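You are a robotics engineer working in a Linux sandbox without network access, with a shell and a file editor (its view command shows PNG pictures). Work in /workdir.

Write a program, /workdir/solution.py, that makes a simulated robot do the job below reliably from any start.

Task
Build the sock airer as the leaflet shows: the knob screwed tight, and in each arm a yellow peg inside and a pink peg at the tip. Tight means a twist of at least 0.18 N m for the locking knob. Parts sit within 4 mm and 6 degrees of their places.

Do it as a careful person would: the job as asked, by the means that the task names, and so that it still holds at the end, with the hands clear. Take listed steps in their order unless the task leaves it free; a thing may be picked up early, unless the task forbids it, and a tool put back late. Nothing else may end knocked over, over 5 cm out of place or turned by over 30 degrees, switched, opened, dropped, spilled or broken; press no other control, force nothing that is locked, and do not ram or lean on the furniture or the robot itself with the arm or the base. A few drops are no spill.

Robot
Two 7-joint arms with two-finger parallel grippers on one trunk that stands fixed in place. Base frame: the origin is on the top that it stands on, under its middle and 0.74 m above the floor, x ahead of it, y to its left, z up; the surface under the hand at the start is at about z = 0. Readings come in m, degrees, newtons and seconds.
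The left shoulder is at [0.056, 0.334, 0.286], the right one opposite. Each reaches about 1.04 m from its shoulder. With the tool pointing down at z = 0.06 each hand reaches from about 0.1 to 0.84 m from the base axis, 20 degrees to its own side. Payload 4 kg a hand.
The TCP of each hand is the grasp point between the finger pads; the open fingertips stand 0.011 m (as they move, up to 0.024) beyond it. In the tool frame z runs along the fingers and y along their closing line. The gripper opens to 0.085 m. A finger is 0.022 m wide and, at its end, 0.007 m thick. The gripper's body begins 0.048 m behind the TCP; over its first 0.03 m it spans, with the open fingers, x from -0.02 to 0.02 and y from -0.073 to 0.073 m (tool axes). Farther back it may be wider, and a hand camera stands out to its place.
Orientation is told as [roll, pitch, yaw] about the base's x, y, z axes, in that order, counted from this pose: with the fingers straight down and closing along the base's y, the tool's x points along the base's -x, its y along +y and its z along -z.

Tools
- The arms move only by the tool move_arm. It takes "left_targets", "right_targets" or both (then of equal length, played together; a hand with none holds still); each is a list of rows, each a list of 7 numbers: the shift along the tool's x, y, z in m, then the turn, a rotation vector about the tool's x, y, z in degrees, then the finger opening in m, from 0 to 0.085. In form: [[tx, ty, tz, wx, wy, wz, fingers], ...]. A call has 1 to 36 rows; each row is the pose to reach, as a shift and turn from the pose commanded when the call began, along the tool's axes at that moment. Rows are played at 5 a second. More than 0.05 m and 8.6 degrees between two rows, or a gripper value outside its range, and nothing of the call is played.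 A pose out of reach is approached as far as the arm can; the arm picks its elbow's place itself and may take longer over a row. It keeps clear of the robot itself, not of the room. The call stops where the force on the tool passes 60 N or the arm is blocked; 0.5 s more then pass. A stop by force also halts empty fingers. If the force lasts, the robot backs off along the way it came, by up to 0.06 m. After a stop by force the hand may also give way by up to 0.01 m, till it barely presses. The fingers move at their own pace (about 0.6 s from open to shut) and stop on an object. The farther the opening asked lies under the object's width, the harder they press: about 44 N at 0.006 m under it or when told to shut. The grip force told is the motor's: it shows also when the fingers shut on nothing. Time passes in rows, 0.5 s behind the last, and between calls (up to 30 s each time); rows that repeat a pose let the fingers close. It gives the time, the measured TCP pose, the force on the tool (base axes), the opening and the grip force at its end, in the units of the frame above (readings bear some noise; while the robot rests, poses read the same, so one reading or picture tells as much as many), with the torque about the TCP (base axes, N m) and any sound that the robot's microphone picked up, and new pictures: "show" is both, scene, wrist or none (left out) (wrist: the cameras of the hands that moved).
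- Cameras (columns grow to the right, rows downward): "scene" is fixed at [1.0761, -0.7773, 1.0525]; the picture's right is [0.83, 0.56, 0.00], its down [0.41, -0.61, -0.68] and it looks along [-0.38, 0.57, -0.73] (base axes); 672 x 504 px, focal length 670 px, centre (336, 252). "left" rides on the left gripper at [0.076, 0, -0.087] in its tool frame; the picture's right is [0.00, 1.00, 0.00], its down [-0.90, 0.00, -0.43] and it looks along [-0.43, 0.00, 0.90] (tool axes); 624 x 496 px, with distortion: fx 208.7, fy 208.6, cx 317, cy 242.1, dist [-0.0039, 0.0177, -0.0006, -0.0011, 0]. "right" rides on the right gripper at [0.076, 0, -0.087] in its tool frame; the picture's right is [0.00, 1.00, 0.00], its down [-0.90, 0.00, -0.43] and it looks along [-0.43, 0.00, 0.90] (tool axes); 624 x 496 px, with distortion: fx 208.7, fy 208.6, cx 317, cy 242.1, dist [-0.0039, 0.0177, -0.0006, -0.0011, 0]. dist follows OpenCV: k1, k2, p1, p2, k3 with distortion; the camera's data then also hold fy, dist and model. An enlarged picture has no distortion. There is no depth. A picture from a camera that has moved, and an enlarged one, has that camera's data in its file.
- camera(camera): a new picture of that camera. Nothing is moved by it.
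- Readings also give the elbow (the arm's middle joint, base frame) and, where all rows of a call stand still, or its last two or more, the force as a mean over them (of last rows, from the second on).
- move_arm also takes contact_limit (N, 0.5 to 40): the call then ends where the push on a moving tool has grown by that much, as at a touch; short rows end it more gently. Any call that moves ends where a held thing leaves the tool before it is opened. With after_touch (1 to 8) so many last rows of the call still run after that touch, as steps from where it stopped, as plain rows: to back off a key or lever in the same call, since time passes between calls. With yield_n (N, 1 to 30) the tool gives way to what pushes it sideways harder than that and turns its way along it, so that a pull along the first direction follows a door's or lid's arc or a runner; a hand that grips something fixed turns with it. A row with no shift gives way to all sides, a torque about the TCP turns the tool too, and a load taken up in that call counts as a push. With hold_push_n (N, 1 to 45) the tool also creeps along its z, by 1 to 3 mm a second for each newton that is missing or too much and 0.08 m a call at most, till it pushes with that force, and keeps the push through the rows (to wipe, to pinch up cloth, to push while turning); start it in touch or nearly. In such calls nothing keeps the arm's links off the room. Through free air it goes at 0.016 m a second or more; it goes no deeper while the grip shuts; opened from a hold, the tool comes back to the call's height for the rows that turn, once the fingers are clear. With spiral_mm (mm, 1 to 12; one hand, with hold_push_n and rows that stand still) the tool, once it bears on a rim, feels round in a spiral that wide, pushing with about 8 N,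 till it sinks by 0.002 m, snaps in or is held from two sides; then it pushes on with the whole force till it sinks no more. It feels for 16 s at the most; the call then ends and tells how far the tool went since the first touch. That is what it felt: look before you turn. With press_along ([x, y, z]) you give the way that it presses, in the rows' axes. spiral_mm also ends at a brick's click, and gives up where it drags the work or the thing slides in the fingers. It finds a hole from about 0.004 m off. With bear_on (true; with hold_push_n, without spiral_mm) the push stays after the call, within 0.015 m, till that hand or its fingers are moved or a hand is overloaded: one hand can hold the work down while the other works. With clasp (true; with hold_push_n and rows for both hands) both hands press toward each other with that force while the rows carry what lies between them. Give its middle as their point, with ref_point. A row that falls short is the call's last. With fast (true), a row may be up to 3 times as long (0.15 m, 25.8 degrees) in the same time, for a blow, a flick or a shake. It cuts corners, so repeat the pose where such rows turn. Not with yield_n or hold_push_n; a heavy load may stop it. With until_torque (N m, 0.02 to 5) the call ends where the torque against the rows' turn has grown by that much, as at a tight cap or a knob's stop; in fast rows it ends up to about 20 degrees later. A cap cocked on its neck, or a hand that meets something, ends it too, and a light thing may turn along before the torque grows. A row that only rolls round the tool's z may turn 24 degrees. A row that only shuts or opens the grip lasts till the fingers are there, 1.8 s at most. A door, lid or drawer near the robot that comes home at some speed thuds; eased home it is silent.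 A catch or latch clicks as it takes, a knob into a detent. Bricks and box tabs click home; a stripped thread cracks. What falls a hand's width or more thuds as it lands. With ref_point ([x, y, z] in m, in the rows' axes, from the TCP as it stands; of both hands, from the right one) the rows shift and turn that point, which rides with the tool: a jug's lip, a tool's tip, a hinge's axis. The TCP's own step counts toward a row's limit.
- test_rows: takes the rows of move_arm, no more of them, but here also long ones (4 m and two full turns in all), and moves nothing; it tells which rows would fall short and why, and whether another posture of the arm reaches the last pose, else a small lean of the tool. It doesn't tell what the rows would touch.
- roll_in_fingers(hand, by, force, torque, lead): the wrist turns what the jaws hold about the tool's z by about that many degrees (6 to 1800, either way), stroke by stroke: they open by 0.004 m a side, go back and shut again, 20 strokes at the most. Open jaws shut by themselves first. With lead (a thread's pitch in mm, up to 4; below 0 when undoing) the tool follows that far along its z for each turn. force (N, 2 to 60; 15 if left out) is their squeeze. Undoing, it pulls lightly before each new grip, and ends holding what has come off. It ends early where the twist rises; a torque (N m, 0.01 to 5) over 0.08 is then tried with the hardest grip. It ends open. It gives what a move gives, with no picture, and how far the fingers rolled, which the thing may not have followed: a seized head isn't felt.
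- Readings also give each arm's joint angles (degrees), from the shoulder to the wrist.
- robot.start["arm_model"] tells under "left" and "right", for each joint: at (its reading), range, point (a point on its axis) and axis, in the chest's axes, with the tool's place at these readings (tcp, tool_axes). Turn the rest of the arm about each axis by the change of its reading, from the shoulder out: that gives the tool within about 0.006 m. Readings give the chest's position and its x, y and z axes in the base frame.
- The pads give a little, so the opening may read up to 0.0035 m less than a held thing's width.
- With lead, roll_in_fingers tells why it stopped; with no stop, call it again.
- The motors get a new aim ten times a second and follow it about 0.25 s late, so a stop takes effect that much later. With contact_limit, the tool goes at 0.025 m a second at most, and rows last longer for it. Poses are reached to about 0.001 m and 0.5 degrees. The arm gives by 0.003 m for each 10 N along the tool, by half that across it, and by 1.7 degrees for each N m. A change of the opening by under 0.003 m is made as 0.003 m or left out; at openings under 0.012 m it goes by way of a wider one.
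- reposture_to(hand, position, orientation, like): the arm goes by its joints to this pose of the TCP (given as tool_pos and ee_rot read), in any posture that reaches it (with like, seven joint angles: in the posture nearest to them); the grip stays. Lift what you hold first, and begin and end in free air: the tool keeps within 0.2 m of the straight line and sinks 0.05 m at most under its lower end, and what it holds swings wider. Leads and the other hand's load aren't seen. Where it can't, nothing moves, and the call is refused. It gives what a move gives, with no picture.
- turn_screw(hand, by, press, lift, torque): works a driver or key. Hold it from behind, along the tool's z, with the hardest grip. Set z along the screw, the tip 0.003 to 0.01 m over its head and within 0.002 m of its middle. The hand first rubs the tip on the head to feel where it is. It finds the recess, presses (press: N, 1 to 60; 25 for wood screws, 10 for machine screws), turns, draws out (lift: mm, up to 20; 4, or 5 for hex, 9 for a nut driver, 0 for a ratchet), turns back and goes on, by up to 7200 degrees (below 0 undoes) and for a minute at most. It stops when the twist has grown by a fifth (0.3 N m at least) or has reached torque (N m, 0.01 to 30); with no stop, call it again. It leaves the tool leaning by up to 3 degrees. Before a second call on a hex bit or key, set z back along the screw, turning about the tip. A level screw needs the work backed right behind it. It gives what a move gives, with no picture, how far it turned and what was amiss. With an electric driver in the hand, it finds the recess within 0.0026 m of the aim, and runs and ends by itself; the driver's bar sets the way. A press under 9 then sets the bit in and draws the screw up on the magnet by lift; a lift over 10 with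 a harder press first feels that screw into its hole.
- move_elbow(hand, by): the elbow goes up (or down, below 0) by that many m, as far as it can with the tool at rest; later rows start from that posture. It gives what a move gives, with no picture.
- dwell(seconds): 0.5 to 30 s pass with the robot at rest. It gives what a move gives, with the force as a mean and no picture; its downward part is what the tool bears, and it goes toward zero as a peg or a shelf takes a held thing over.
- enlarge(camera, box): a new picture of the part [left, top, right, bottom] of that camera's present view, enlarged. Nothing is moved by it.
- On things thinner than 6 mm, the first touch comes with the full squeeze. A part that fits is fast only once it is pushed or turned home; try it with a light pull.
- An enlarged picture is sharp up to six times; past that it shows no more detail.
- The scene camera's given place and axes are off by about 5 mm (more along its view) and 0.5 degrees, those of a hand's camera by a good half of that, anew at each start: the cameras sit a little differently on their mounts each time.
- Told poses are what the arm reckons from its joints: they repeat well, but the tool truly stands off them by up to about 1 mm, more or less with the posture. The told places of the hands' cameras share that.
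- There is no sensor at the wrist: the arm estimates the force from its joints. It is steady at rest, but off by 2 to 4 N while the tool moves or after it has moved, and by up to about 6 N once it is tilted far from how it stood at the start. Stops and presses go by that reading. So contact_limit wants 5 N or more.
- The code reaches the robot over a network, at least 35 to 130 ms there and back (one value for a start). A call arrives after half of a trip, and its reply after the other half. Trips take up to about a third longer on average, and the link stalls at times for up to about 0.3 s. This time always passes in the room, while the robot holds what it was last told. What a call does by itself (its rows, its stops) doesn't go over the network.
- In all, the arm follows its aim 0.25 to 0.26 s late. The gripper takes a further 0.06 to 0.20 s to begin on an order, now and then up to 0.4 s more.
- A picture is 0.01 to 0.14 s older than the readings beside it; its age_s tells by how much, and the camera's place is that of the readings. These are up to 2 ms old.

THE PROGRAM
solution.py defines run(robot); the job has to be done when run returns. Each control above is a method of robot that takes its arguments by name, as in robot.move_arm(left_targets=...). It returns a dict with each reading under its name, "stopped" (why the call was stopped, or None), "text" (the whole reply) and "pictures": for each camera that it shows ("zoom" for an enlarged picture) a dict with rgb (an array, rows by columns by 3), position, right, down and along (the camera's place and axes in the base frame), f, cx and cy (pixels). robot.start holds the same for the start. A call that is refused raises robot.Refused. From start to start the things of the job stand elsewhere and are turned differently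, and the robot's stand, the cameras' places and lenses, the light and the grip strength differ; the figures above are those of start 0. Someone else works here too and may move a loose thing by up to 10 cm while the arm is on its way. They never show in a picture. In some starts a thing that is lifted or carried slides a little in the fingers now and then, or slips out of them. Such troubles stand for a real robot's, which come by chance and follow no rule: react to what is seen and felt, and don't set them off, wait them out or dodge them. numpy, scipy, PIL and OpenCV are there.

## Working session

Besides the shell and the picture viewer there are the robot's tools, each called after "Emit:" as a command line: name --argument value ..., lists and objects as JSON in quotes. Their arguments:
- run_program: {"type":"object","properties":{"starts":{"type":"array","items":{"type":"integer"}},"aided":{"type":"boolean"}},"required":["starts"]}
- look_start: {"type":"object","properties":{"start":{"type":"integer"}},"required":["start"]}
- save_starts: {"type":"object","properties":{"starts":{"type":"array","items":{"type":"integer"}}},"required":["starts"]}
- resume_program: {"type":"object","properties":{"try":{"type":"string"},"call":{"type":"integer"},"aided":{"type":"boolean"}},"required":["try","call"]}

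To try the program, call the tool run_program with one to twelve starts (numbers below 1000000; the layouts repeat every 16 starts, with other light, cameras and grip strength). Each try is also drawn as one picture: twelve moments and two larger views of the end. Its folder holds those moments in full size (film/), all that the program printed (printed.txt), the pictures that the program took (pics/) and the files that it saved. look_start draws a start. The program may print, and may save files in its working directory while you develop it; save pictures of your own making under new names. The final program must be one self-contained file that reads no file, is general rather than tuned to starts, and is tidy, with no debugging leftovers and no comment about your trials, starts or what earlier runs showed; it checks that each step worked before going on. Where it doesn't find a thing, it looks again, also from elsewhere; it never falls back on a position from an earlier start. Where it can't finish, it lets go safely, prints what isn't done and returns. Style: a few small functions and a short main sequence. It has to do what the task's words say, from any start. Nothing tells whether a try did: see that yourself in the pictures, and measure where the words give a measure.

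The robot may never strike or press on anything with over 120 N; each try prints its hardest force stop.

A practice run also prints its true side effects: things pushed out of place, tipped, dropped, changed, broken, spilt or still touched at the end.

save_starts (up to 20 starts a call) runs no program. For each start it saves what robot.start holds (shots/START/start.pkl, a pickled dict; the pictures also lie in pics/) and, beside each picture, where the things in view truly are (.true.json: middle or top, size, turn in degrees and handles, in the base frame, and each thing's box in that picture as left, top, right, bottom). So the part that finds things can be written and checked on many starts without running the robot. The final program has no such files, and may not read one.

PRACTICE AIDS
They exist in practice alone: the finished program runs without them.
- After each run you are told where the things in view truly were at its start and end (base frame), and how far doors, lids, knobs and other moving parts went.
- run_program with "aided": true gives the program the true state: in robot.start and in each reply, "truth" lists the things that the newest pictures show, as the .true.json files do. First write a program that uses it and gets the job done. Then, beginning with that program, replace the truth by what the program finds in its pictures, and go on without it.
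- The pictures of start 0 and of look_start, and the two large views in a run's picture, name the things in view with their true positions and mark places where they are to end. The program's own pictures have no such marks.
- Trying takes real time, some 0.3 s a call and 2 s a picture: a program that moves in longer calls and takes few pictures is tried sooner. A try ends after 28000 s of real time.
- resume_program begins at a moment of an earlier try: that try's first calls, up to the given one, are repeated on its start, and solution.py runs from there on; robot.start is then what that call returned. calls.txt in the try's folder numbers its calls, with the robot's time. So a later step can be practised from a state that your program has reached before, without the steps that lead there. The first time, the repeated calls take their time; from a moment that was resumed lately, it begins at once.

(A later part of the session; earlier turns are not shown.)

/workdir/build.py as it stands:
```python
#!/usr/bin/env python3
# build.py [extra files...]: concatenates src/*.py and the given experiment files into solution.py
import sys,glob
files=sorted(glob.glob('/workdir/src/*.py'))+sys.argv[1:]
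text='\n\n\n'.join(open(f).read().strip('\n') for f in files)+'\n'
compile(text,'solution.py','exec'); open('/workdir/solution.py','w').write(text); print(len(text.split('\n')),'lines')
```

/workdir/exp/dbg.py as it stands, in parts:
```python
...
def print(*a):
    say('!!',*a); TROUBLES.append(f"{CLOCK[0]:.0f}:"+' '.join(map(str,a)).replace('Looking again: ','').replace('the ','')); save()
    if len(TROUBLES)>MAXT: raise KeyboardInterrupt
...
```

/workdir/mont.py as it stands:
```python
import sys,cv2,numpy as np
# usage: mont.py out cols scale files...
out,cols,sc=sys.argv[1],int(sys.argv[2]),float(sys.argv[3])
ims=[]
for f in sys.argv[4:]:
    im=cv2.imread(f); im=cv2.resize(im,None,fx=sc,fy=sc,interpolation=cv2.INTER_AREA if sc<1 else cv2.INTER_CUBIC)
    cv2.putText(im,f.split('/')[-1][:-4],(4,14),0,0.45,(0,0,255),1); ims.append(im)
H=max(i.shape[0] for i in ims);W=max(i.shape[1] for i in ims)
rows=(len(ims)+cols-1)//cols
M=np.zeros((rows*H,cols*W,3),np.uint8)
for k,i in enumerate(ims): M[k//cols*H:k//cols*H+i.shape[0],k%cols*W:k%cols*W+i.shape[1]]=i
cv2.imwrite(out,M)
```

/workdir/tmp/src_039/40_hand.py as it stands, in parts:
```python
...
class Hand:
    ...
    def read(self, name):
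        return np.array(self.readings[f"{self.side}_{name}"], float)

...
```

View /workdir/tmp/a.png

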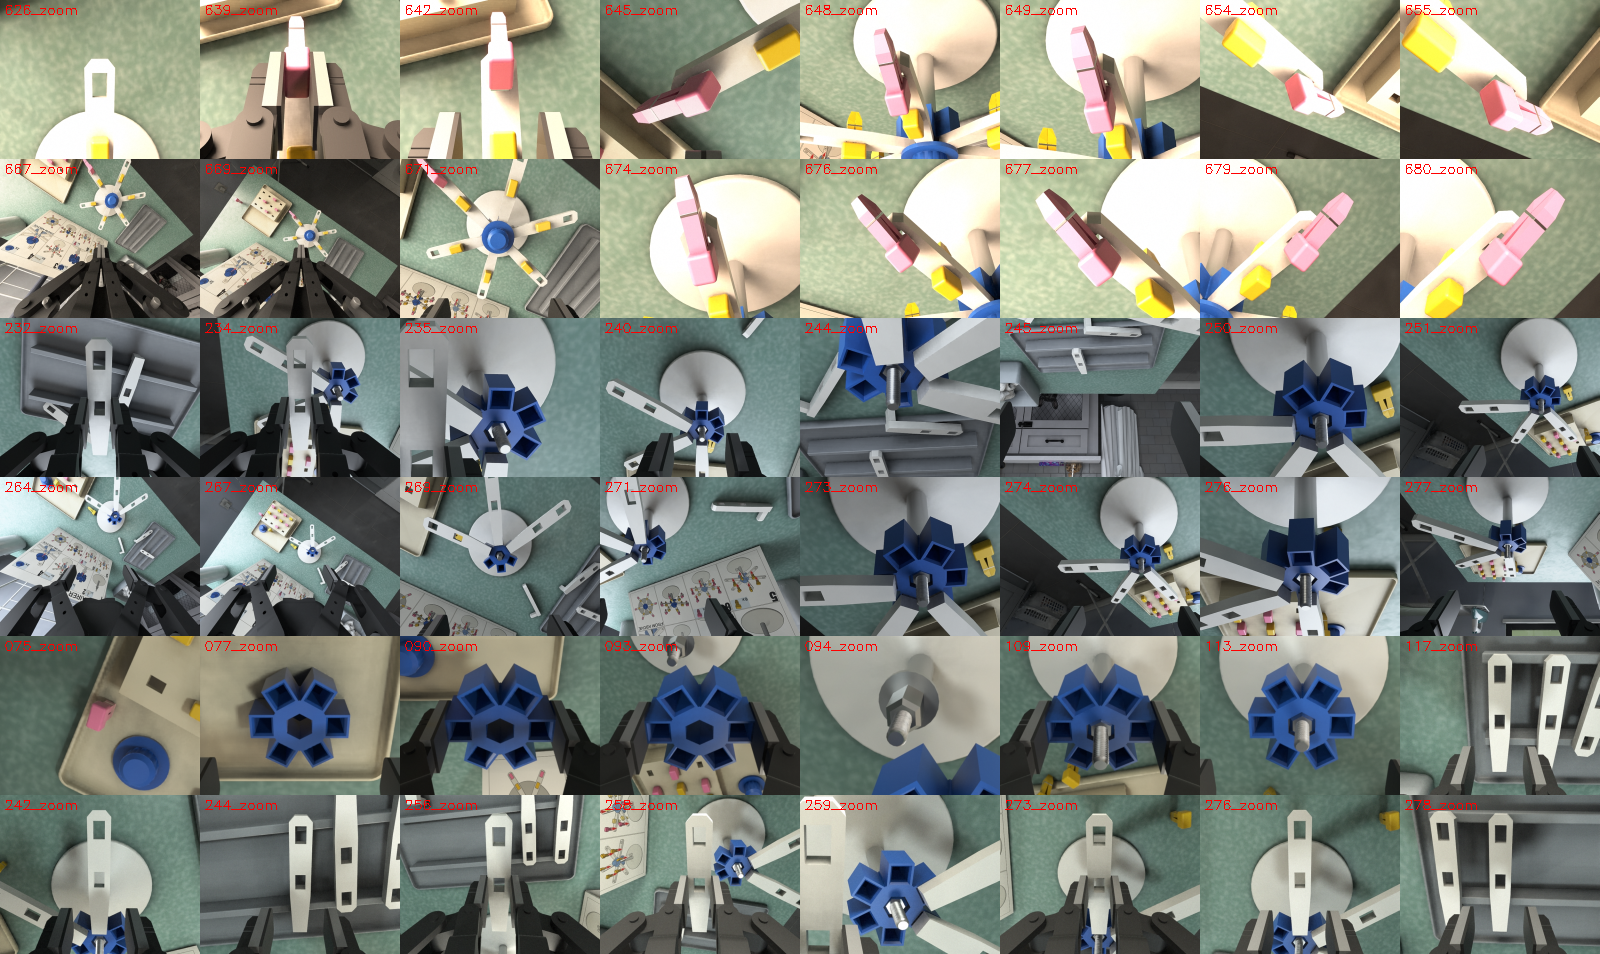

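```bash
cd /workdir && python3 - <<'E'
import glob,re,collections,numpy as np
st=collections.defaultdict(list)
for f in sorted(glob.glob('runs/0*/trace.txt')):
    if int(f[5:8])<24: continue
    L=open(f).read().split('\n')
    for i,l in enumerate(L):
        if '<< push' in l:
            fits=[]
            for m in L[i+1:i+6]:
                g=re.search(r'fit (v\d+) held_fit<measure_held (\S+) .*score=(\S+) seen=(\S+) cov=(\S+)',m)
                if g: fits.append((g[2],float(g[3]),float(g[4]),float(g[5]),g[1]))
                elif ' fit ' not in m: break
            if fits:
                best=max(fits,key=lambda x:x[1]); st[best[0]].append(best[1:4])
                if best[1]<(0.45 if 'ARM' not in best[0] else 0.55) or best[3]<0.8: print(f[5:17],best,l[-30:],[x.split('/')[1][4:60] for x in L[i+1:i+12] if 'inspect home' in x or '!!' in x])
for k,v in st.items(): v=np.array(v); print(k,len(v),np.percentile(v[:,0],[0,2,10,50]).round(2),np.percentile(v[:,1],[0,2,10,50]))
E
python3 mont.py tmp/a.png 5 0.5 $(ls runs/039_start164/pics/6[0-4]*_zoom.png | tail -14 | head -10) $(ls runs/039_start164/pics/{68,69,7[0-4]}*_zoom.png | tail -n +2 | head -15)
```

```text
024_start93/ ('pinkPEG', 0.43, 25.0, 0.9, 'v172') 45 << push 0.03459999999999999 [' << inspect home False']
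blueHUB 35 [0.72 0.73 0.76 0.82] [288.   292.76 479.8  551.  ]
ARM 211 [0.6  0.7  0.74 0.85] [184.  227.6 242.  275. ]
blueKNOB 35 [0.66 0.67 0.72 0.79] [221.   222.36 225.4  238.  ]
yellowPEG 145 [0.5  0.56 0.63 0.77] [13. 13. 15. 38.]
pinkPEG 132 [0.43 0.51 0.58 0.74] [13. 13. 14. 35.]
```

View /workdir/tmp/a.png

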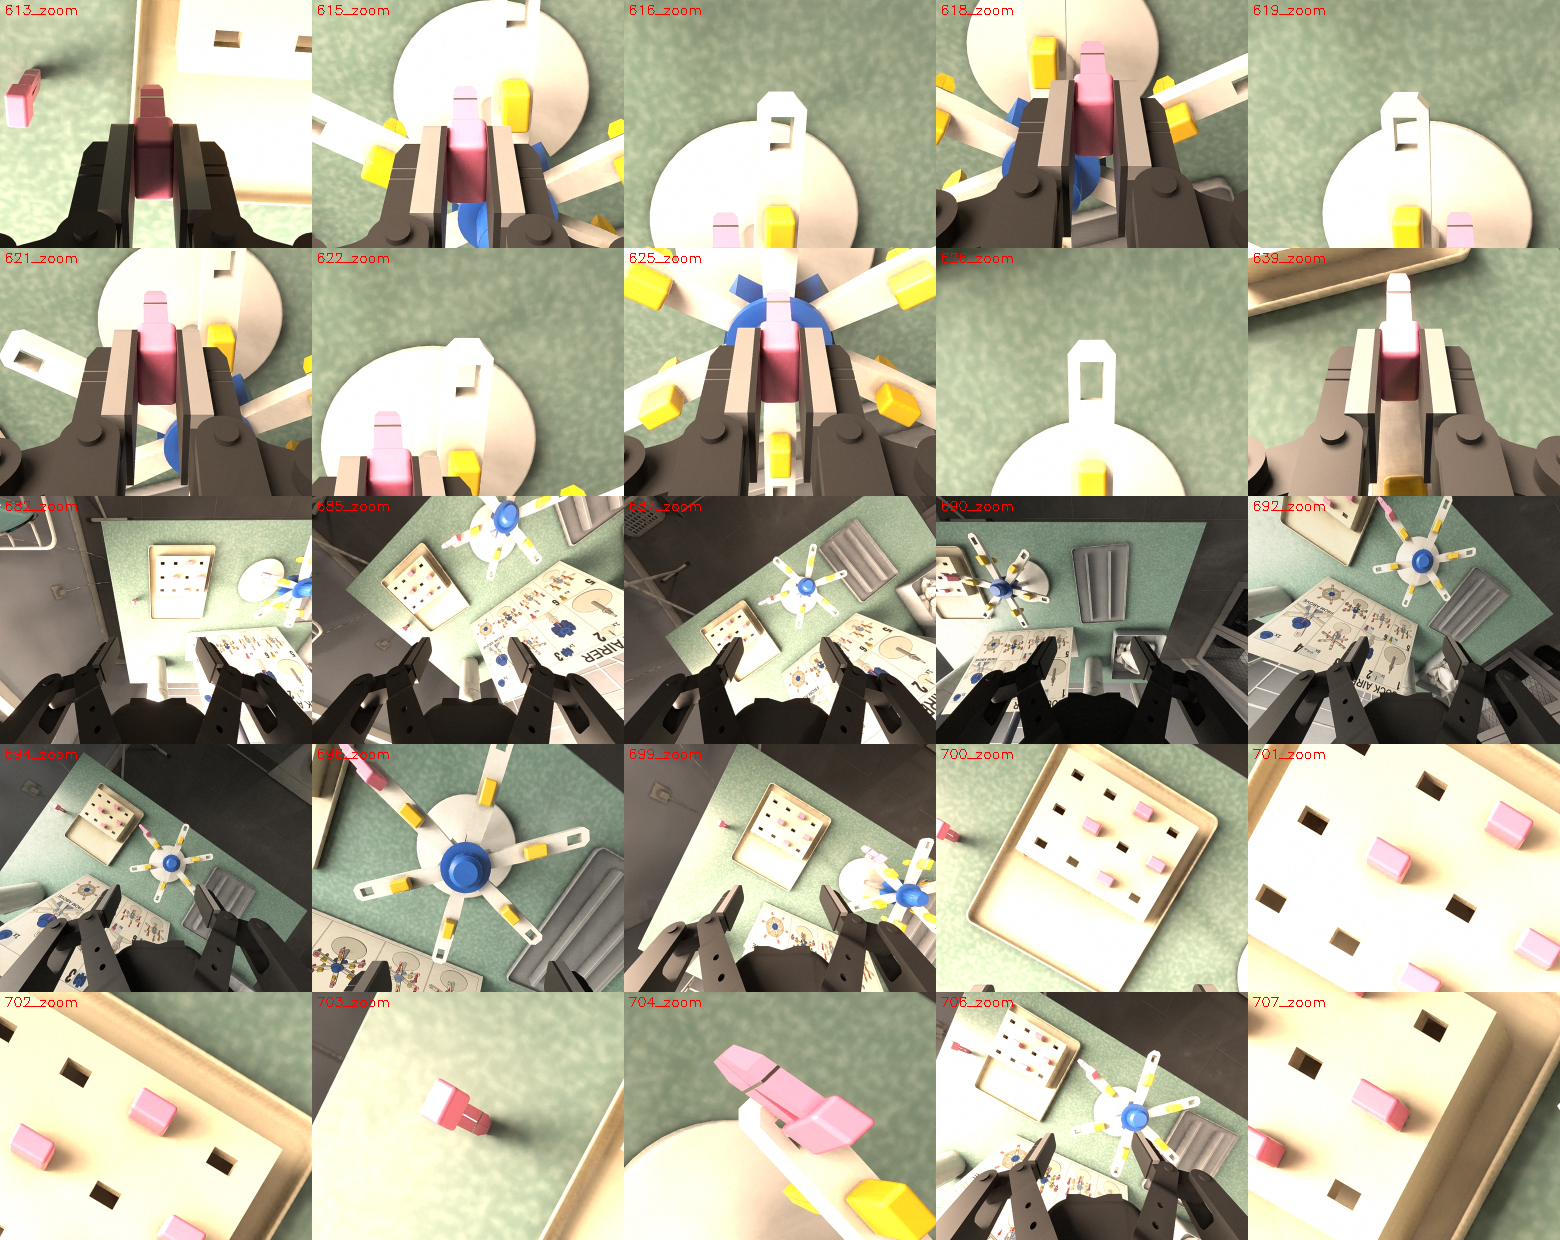

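```bash
cd /workdir && python3 build.py exp/dbg.py
```

```text
2312 lines
```

Emit:
run_program --starts '[164,174,177,178]'

```text
start 164: the program ran to its end; ended at 1950 s after 1222 calls; force stops 0; side effects: none; picture: runs/040_start164/film.png
truly, at the start (base frame, m): airer stand middle [0.5, -0.073, 0.077], turned -46.0 degrees; airer hub middle [0.395, 0.195, 0.017], turned 90.0 degrees; airer arm middle [0.588, -0.358, 0.023], turned 94.0 degrees; yellow sock peg middle [0.565, 0.179, 0.029], turned 90.0 degrees; pink sock peg middle [0.565, 0.223, 0.029], turned 90.0 degrees; airer arm middle [0.542, -0.362, 0.023], turned 94.0 degrees; yellow sock peg middle [0.565, 0.267, 0.029], turned 90.0 degrees; pink sock peg middle [0.429, 0.422, 0.024], turned -180.0 degrees; airer arm middle [0.496, -0.365, 0.023], turned 94.0 degrees; yellow sock peg middle [0.52, 0.223, 0.029], turned 90.0 degrees; pink sock peg middle [0.52, 0.179, 0.029], turned 90.0 degrees; airer arm middle [0.451, -0.368, 0.023], turned 94.0 degrees; yellow sock peg middle [0.495, 0.411, 0.024], turned -108.0 degrees; pink sock peg middle [0.52, 0.267, 0.029], turned 90.0 degrees; airer arm middle [0.405, -0.371, 0.023], turned 94.0 degrees; yellow sock peg middle [0.475, 0.179, 0.029], turned 90.0 degrees
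truly, at the end (base frame, m): airer stand middle [0.5, -0.074, 0.077], turned -45.0 degrees; airer hub middle [0.5, -0.074, 0.118], turned 15.0 degrees; airer arm middle [0.519, -0.003, 0.125], turned 75.0 degrees; yellow sock peg middle [0.429, -0.093, 0.132], turned 16.0 degrees; pink sock peg middle [0.418, 0.007, 0.132], turned -45.0 degrees; airer arm middle [0.448, -0.022, 0.125], turned 135.0 degrees; yellow sock peg middle [0.481, -0.145, 0.132], turned -105.0 degrees; pink sock peg middle [0.523, 0.11, 0.013], turned 71.0 degrees; airer arm middle [0.481, -0.145, 0.125], turned -105.0 degrees; yellow sock peg middle [0.519, -0.003, 0.132], turned -105.0 degrees; pink sock peg middle [0.582, -0.155, 0.132], turned 134.0 degrees; airer arm middle [0.552, -0.126, 0.125], turned -45.0 degrees; yellow sock peg middle [0.571, -0.055, 0.132], turned -164.0 degrees; pink sock peg middle [0.389, -0.104, 0.132], turned -164.0 degrees; airer arm middle [0.571, -0.055, 0.125], turned 15.0 degrees; yellow sock peg middle [0.448, -0.022, 0.132], turned -45.0 degrees
1057:pink peg is not seen in its seat. | 1096:pink peg is not seen in its seat. | 1189:pink peg is not seen in its seat. | 1232:pink peg is not seen in its seat. | 1508:fingers did not get part. | 1703:pink peg is not where it was. | 1761:fingers did not get part. | 1882:no pink peg is in sight. | 1950:pink peg is not where it was. real 2626s

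start 174: the program ran to its end; ended at 1265 s after 830 calls; force stops 0; side effects: none; picture: runs/040_start174/film.png
truly, at the start (base frame, m): airer stand middle [0.478, 0.037, 0.077], turned 107.0 degrees; airer hub middle [0.156, 0.4, 0.013], turned -153.0 degrees; airer arm middle [0.751, -0.132, 0.023], turned 133.0 degrees; yellow sock peg middle [0.373, 0.187, 0.024], turned 80.0 degrees; pink sock peg middle [0.312, 0.274, 0.029], turned 135.0 degrees; airer arm middle [0.718, -0.164, 0.023], turned 133.0 degrees; yellow sock peg middle [0.281, 0.306, 0.029], turned 135.0 degrees; pink sock peg middle [0.25, 0.337, 0.029], turned 135.0 degrees; airer arm middle [0.684, -0.195, 0.023], turned 133.0 degrees; yellow sock peg middle [0.281, 0.243, 0.029], turned 135.0 degrees; pink sock peg middle [0.334, 0.15, 0.024], turned 119.0 degrees; airer arm middle [0.65, -0.226, 0.023], turned 133.0 degrees; yellow sock peg middle [0.218, 0.305, 0.029], turned 135.0 degrees; pink sock peg middle [0.25, 0.274, 0.029], turned 135.0 degrees; airer arm middle [0.617, -0.258, 0.023], turned 133.0 degrees; yellow sock peg middle [0.27, 0.143, 0.028], turned 101.0 degrees
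truly, at the end (base frame, m): airer stand middle [0.478, 0.037, 0.077], turned 107.0 degrees; airer hub middle [0.478, 0.037, 0.118], turned 167.0 degrees; airer arm middle [0.427, -0.016, 0.125], turned -133.0 degrees; yellow sock peg middle [0.549, 0.02, 0.132], turned -13.0 degrees; pink sock peg middle [0.445, 0.148, 0.132], turned -73.0 degrees; airer arm middle [0.406, 0.055, 0.125], turned 166.0 degrees; yellow sock peg middle [0.427, -0.016, 0.133], turned 46.0 degrees; pink sock peg middle [0.557, 0.121, 0.132], turned 47.0 degrees; airer arm middle [0.457, 0.108, 0.125], turned 106.0 degrees; yellow sock peg middle [0.5, -0.033, 0.132], turned -73.0 degrees; pink sock peg middle [0.59, 0.01, 0.132], turned 167.0 degrees; airer arm middle [0.549, 0.02, 0.125], turned -13.0 degrees; yellow sock peg middle [0.457, 0.107, 0.132], turned 107.0 degrees; pink sock peg middle [0.398, -0.047, 0.132], turned 47.0 degrees; airer arm middle [0.5, -0.033, 0.125], turned -72.0 degrees; yellow sock peg middle [0.529, 0.09, 0.132], turned 46.0 degrees
838:right hand found no way to its goal. | 1265:The airer is built. real 1865s

start 177: the program ran to its end; ended at 1108 s after 785 calls; force stops 0; side effects: none; picture: runs/040_start177/film.png
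truly, at the start (base frame, m): airer stand middle [0.499, -0.079, 0.077], turned 110.0 degrees; airer hub middle [0.404, 0.17, 0.017], turned 92.0 degrees; airer arm middle [0.591, -0.427, 0.008], turned -99.0 degrees; yellow sock peg middle [0.557, 0.097, 0.024], turned -137.0 degrees; pink sock peg middle [0.565, 0.223, 0.029], turned 90.0 degrees; airer arm middle [0.541, -0.33, 0.023], turned 90.0 degrees; yellow sock peg middle [0.565, 0.267, 0.029], turned 90.0 degrees; pink sock peg middle [0.565, 0.311, 0.029], turned 90.0 degrees; airer arm middle [0.495, -0.33, 0.023], turned 90.0 degrees; yellow sock peg middle [0.52, 0.223, 0.029], turned 90.0 degrees; pink sock peg middle [0.417, 0.099, 0.024], turned -114.0 degrees; airer arm middle [0.449, -0.33, 0.023], turned 90.0 degrees; yellow sock peg middle [0.52, 0.311, 0.029], turned 90.0 degrees; pink sock peg middle [0.52, 0.267, 0.029], turned 90.0 degrees; airer arm middle [0.403, -0.33, 0.023], turned 90.0 degrees; yellow sock peg middle [0.502, 0.124, 0.019], turned -74.0 degrees
truly, at the end (base frame, m): airer stand middle [0.499, -0.079, 0.077], turned 110.0 degrees; airer hub middle [0.499, -0.079, 0.118], turned -10.0 degrees; airer arm middle [0.453, -0.136, 0.125], turned -129.0 degrees; yellow sock peg middle [0.525, -0.148, 0.132], turned 110.0 degrees; pink sock peg middle [0.386, -0.06, 0.132], turned 171.0 degrees; airer arm middle [0.525, -0.148, 0.125], turned -69.0 degrees; yellow sock peg middle [0.474, -0.01, 0.132], turned 111.0 degrees; pink sock peg middle [0.46, 0.029, 0.132], turned 111.0 degrees; airer arm middle [0.426, -0.067, 0.125], turned 171.0 degrees; yellow sock peg middle [0.453, -0.136, 0.133], turned -130.0 degrees; pink sock peg middle [0.539, -0.187, 0.132],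 turned 111.0 degrees; airer arm middle [0.474, -0.01, 0.125], turned 110.0 degrees; yellow sock peg middle [0.427, -0.067, 0.132], turned -9.0 degrees; pink sock peg middle [0.613, -0.099, 0.132], turned 171.0 degrees; airer arm middle [0.572, -0.092, 0.125], turned -10.0 degrees; yellow sock peg middle [0.571, -0.092, 0.132], turned -10.0 degrees
1108:The airer is built. real 1626s

start 178: the program ran to its end; ended at 1339 s after 851 calls; force stops 0; side effects: none; picture: runs/040_start178/film.png
truly, at the start (base frame, m): airer stand middle [0.582, -0.104, 0.077], turned -117.0 degrees; airer hub middle [0.445, 0.145, 0.017], turned 90.0 degrees; airer arm middle [0.656, -0.304, 0.02], turned -107.0 degrees; yellow sock peg middle [0.615, 0.129, 0.029], turned 90.0 degrees; pink sock peg middle [0.615, 0.173, 0.029], turned 90.0 degrees; airer arm middle [0.615, -0.44, 0.02], turned 82.0 degrees; yellow sock peg middle [0.615, 0.217, 0.029], turned 90.0 degrees; pink sock peg middle [0.575, 0.373, 0.024], turned 160.0 degrees; airer arm middle [0.553, -0.385, 0.023], turned 90.0 degrees; yellow sock peg middle [0.57, 0.173, 0.029], turned 90.0 degrees; pink sock peg middle [0.57, 0.129, 0.029], turned 90.0 degrees; airer arm middle [0.507, -0.385, 0.023], turned 90.0 degrees; yellow sock peg middle [0.57, 0.261, 0.029], turned 90.0 degrees; pink sock peg middle [0.57, 0.217, 0.029], turned 90.0 degrees; airer arm middle [0.461, -0.385, 0.023], turned 90.0 degrees; yellow sock peg middle [0.525, 0.129, 0.029], turned 90.0 degrees
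truly, at the end (base frame, m): airer stand middle [0.581, -0.105, 0.077], turned -117.0 degrees; airer hub middle [0.581, -0.105, 0.118], turned 2.0 degrees; airer arm middle [0.655, -0.103, 0.125], turned 2.0 degrees; yellow sock peg middle [0.62, -0.167, 0.132], turned 122.0 degrees; pink sock peg middle [0.696, -0.102, 0.132], turned -178.0 degrees; airer arm middle [0.546, -0.169, 0.125], turned -118.0 degrees; yellow sock peg middle [0.617, -0.041, 0.132], turned 61.0 degrees; pink sock peg middle [0.639, -0.005, 0.132], turned -120.0 degrees; airer arm middle [0.508, -0.106, 0.125], turned -179.0 degrees; yellow sock peg middle [0.543, -0.043, 0.132], turned -58.0 degrees; pink sock peg middle [0.642, -0.202, 0.132], turned -60.0 degrees; airer arm middle [0.543, -0.042, 0.125], turned 122.0 degrees; yellow sock peg middle [0.508, -0.106, 0.132], turned 2.0 degrees; pink sock peg middle [0.521, -0.007, 0.132], turned 122.0 degrees; airer arm middle [0.62, -0.167, 0.125], turned -58.0 degrees; yellow sock peg middle [0.654, -0.103, 0.132], turned -178.0 degrees
309:fingers did not get part. | 1338:The airer is built. real 1873s
```

```bash
cd /workdir && T=runs/040_start164/trace.txt; grep -n "!!" $T; n=$(grep -n "!!" $T | head -1 | cut -d: -f1); sed -n "$((n-78)),$((n))p" $T | cut -c1-190 | grep -v "travel<\|trim<"
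```

```text
893:1056.6/1449 !! Looking again: the pink peg is not seen in its seat.
931:1095.5/1494 !! Looking again: the pink peg is not seen in its seat.
1021:1188.8/1617 !! Looking again: the pink peg is not seen in its seat.
1060:1232.3/1666 !! Looking again: the pink peg is not seen in its seat.
1375:1508.3/2083 !! Looking again: the fingers did not get the part.
1528:1702.8/2341 !! Looking again: the pink peg is not where it was.
1572:1761.2/2411 !! Looking again: the fingers did not get the part.
1649:1882.4/2546 !! Looking again: no pink peg is in sight.
1693:1949.5/2626 !! Looking again: the pink peg is not where it was.
 988.4/1352  fit v139 review<in_order yellowPEG p=[451.8 -21.4 140.5] yaw=-45.2 tilt=1.6 score=0.70 seen=87 cov=1.00 d=[ 1.  -1.1 -0.1 -0.2  1.6  0.6] 0.0s
 988.4/1352  fit v139 review<in_order yellowPEG p=[431.  -90.  140.6] yaw=14.0 tilt=0.3 score=0.52 seen=83 cov=1.00 d=[ 0.1 -0.4 -0.   0.   0.3  0. ] 0.1s
 988.4/1352  fit v139 review<in_order yellowPEG p=[ 481.3 -142.9  140.6] yaw=-105.4 tilt=1.1 score=0.89 seen=75 cov=1.00 d=[-0.4 -0.9 -0.  -0.  -1.1  0.3] 0.1s
 988.4/1352  fit v139 review<in_order yellowPEG p=[ 552.2 -124.6  140.5] yaw=-46.0 tilt=1.3 score=0.89 seen=73 cov=1.00 d=[-0.6  0.2 -0.1 -0.1  1.3 -0.5] 0.1s
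 988.4/1352 >> pick_up  pink peg
 988.4/1356   plan pickup {'cost': 3.174, 'part': array([476., 350.,  38.]), 'hand': 'left', 'grasp': ((0, 0, 1), 12), 'opening': 26, 'onward': True} 4.2s
1002.1/1367    c583 r reposture_to repose<park p=[ 423.6 -540.6  359.9] F=[-0.3 -0.1 -0.1] op=85.2 [-29.  15.   2.  80.  -0.  86.   1.] 
1004.5/1370  fit v140 measure_loose<pick_up pinkPEG p=[475.9 350.3  38.2] yaw=4.5 tilt=0.1 score=0.08 seen=77 cov=0.96 d=[ 0. -0. -0.  0. -0.  0.] 0.0s
1004.5/1371  idn v140 measure_loose<pick_up pink peg p=[477.2 351.3  38.3] yaw=4.6 tilt=0.6 score=0.61 seen=76 cov=0.99 d=[ 1.4  1.   0.1 -0.4  0.4  0.1] 1.4s
1004.5/1371   plan pickup {'cost': 2.665, 'part': array([477., 351.,  38.]), 'hand': 'left', 'grasp': ((0, 0, 1), 12), 'opening': 26, 'onward': True} 0.1s
1008.7/1374    c587 l 1 grip<pick_up p=[477.2 351.9  66.3] F=[-0.5 -0.5  0.7] op=27.2  
1012.5/1378    c591 l 1 fingers<grip p=[476.9 351.5  65.9] F=[ 1.  -0.6 -0.7] op=12.0  
1014.8/1381    c592 l 1 pick_up<next_step p=[477.4 351.6 107. ] F=[ 0.5 -2.2 -2.7] op=12.0  
1015.8/1382    c593 l 2 pick_up<next_step p=[478.  352.  166.3] F=[-0.5 -1.6  2. ] op=12.0  
1015.8/1383  fit v141 held_fit<measure_held pinkPEG p=[477.6 351.4 136.5] yaw=4.4 tilt=1.2 score=0.68 seen=79 cov=1.00 d=[-0.6 -0.6 -2.2  1.1  0.  -0.3] 0.1s
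1015.8/1383 >> insert  left  
1019.5/1388  fit v142 held_fit<measure_held pinkPEG p=[503.7  21.6 211.1] yaw=74.4 tilt=0.7 score=0.39 seen=75 cov=1.00 d=[-0.4 -0.9  0.2  0.2  0.8  0.3] 0.1s
1019.5/1389  fit v142 held_fit<measure_held pinkPEG p=[502.1  16.  215. ] yaw=75.0 tilt=50.4 score=0.60 seen=57 cov=1.00 d=[ -2.   -6.5   4.  -48.2  14.7   0.2] 0.3s
1019.5/1390  fit v143 measure_seat<sight_seat ARM p=[506.1 -51.4 130.8] yaw=74.5 tilt=0.2 score=0.33 seen=231 cov=1.00 d=[-0.8 -1.5  0.2  0.2  0.1  0.3] 0.2s
1021.2/1392  fit v144 held_fit<measure_held pinkPEG p=[520.5   2.1 214.6] yaw=74.9 tilt=50.4 score=0.66 seen=32 cov=1.00 d=[-0.3  0.7 -0.3  0.  -0.1 -0.1] 0.1s
1021.2/1393  fit v145 measure_seat<sight_seat ARM p=[505.8 -51.4 130.8] yaw=74.4 tilt=0.2 score=0.43 seen=213 cov=1.00 d=[-1.  -1.4  0.2  0.2  0.   0.2] 0.1s
1022.9/1396  fit v146 held_fit<measure_held pinkPEG p=[498.2  40.7 214.7] yaw=74.2 tilt=50.4 score=0.62 seen=38 cov=1.00 d=[-0.  -0.3  0.4 -0.  -0.5 -0. ] 0.1s
1022.9/1397  fit v147 measure_seat<sight_seat ARM p=[506.2 -51.3 130.7] yaw=74.5 tilt=0.1 score=0.30 seen=202 cov=1.00 d=[-0.7 -1.4  0.1  0.1  0.   0.3] 0.2s
1025.3/1400  fit v148 held_fit<measure_held pinkPEG p=[511.3 -34.2 216.3] yaw=74.4 tilt=50.4 score=0.85 seen=26 cov=1.00 d=[ 0.2  0.2  0.  -0.1  0.1  0.1] 0.1s
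1025.3/1401  fit v149 measure_seat<sight_seat ARM p=[505.5 -51.5 130.9] yaw=74.3 tilt=0.3 score=0.67 seen=205 cov=1.00 d=[-1.4 -1.6  0.3  0.3 -0.1  0.1] 0.1s
1028.0/1404    c607 l 7 try_seat<insert p=[525.1  22.3 232.3] F=[-1.6  0.7  0.6] op=12.0 [  62.   59.   24.   46.   24.  101. -119.] 
1028.0/1404 >> enter left  
1030.7/1406    c608 l 1 enter<try_seat p=[525.3  21.7 198.9] F=[-0.4 -1.5  1.3] op=12.0  
1034.8/1411    c612 l 5 enter<try_seat p=[524.8  21.8 189.4] F=[-1.5  0.8  1.7] op=12.0  
1034.8/1411 << enter [-0.4 -1.5  1.3]
1034.8/1411 >> push left pink peg   
1035.7/1412    c613 l 1 push<try_seat p=[525.1  21.7 183. ] F=[-1.7 -0.4  3. ] op=12.0  
1036.5/1413    c614 l 1 push<try_seat p=[525.8  22.8 177.7] F=[-3.2 -0.5  2.2] op=12.0  
1037.4/1415    c615 l 1 push<try_seat p=[525.9  24.7 172.3] F=[-1.1  2.2  6. ] op=12.0  
1038.2/1418    c616 l 1 push<try_seat p=[526.5  25.6 172.6] F=[-0.3  1.5  7.8] op=12.0  
1039.1/1420    c617 l 1 push<try_seat p=[527.3  26.4 172.6] F=[-1.1  1.8 11. ] op=12.0  
1039.9/1422    c618 l 1 push<try_seat p=[527.4  26.3 172.4] F=[-0.3  2.2 12. ] op=12.0  
1040.8/1424    c619 l 1 push<try_seat p=[527.6  26.4 171.9] F=[-0.3  2.1 14. ] op=12.0  
1041.6/1427    c620 l 1 push<try_seat p=[527.5  26.9 170.4] F=[ 0.5  3.5 13.6] op=12.0  
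1042.7/1430    c621 l 1 push<try_seat p=[525.6  23.7 170.3] F=[1.4 3.1 2.2] op=12.0  
1042.7/1430 << push 0.019100000000000006
1042.7/1431  fit v150 held_fit<measure_held pinkPEG p=[530.4  37.7 149.4] yaw=74.7 tilt=0.5 score=0.66 seen=21 cov=1.00 d=[-0.4 -1.   0.2 -0.3  0.4  0.3] 0.1s
1042.7/1431 >> leave_in_seat  left 
1044.4/1434    c623 l 1 fingers<let_go p=[525.1  23.6 170.2] F=[-0.3  0.1  0.1] op=26.0  
1045.5/1435    c624 l 2 let_go<leave_in_seat p=[510.7 -21.8 207.7] F=[-0.7 -0.7  1.3] op=26.0  
1045.5/1435 >> inspect  pink peg left
1045.5/1436  fit v151 seated_fit<inspect pinkPEG p=[530.4  38.1 141.4] yaw=74.6 tilt=0.1 score=0.07 seen=44 cov=0.00 d=[-0.   1.3  0.8 -0.   0.   0.3] 0.1s
1045.5/1436  fit v151 seated_fit<inspect pinkPEG p=[530.3  37.2 147.7] yaw=73.8 tilt=0.0 score=0.05 seen=47 cov=0.00 d=[-0.1  0.4 -0.9  0.   0.  -0.4] 0.1s
1045.5/1436  fit v151 seated_fit<inspect pinkPEG p=[530.5  36.7 155.3] yaw=73.5 tilt=0.1 score=0.03 seen=56 cov=0.00 d=[ 0.1 -0.1 -1.3  0.1  0.1 -0.8] 0.1s
1045.5/1436  fit v151 seated_fit<inspect pinkPEG p=[528.6  30.1 162.2] yaw=75.6 tilt=0.3 score=0.12 seen=58 cov=0.00 d=[-1.8 -6.7 -2.4  0.1  0.2  1.4] 0.1s
1045.5/1436  fit v151 seated_fit<inspect pinkPEG p=[532.   44.5 176.5] yaw=74.2 tilt=0.3 score=0.06 seen=70 cov=0.00 d=[ 1.6  7.7  3.9  0.3 -0.1 -0.1] 0.1s
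1054.0/1444  fit v152 measure_seat<inspect ARM p=[505.3 -51.9 131.2] yaw=74.8 tilt=0.3 score=0.65 seen=202 cov=1.00 d=[-0.2 -0.4  0.6  0.3 -0.1  0.5] 0.2s
1054.0/1445  fit v153 seated_fit<inspect pinkPEG p=[529.1  36.6 140.4] yaw=74.9 tilt=0.1 score=0.02 seen=67 cov=0.00 d=[-0.3 -0.  -0.2 -0.1  0.   0.1] 0.1s
1054.0/1445  fit v153 seated_fit<inspect pinkPEG p=[529.9  30.9 149.3] yaw=74.9 tilt=0.1 score=0.02 seen=71 cov=0.00 d=[ 0.5 -5.8  0.7 -0.1  0.   0.1] 0.1s
1054.0/1445  fit v153 seated_fit<inspect pinkPEG p=[529.   35.9 156.3] yaw=74.9 tilt=0.1 score=0.02 seen=74 cov=0.00 d=[-0.4 -0.7 -0.3 -0.1  0.   0.2] 0.1s
1054.0/1445  fit v153 seated_fit<inspect pinkPEG p=[526.2  31.7 162.2] yaw=74.8 tilt=0.2 score=0.03 seen=94 cov=0.00 d=[-3.2 -5.  -2.4  0.2 -0.   0. ] 0.1s
1054.0/1445  fit v153 seated_fit<inspect pinkPEG p=[523.5  36.5 167.2] yaw=74.7 tilt=0.1 score=0.03 seen=98 cov=0.00 d=[-5.9 -0.1 -5.4 -0.1  0.  -0.1] 0.1s
1056.6/1448  fit v154 measure_seat<inspect ARM p=[504.9 -52.7 130.7] yaw=74.8 tilt=0.2 score=0.68 seen=184 cov=1.00 d=[-0.4 -0.7  0.1  0.2 -0.  -0. ] 0.1s
1056.6/1449  fit v155 seated_fit<inspect pinkPEG p=[524.5  33.6 134.9] yaw=74.7 tilt=0.0 score=0.14 seen=86 cov=0.00 d=[-4.6 -2.3 -5.7  0.   0.  -0.1] 0.1s
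1056.6/1449  fit v155 seated_fit<inspect pinkPEG p=[530.   35.7 149.6] yaw=74.8 tilt=0.0 score=0.02 seen=87 cov=0.00 d=[ 0.9 -0.2  1.  -0.  -0.   0. ] 0.1s
1056.6/1449  fit v155 seated_fit<inspect pinkPEG p=[528.6  35.9 156.2] yaw=74.8 tilt=0.1 score=0.02 seen=98 cov=0.00 d=[-0.5  0.  -0.4 -0.  -0.1  0.1] 0.1s
1056.6/1449  fit v155 seated_fit<inspect pinkPEG p=[529.4  36.4 165.6] yaw=75.2 tilt=0.1 score=0.02 seen=111 cov=0.00 d=[0.3 0.5 1.  0.1 0.1 0.4] 0.1s
1056.6/1449  fit v155 seated_fit<inspect pinkPEG p=[529.5  42.3 178.4] yaw=74.8 tilt=0.1 score=0.04 seen=102 cov=0.00 d=[ 0.4  6.4  5.8  0.1  0.1 -0. ] 0.1s
1056.6/1449 !! Looking again: the pink peg is not seen in its seat.
```

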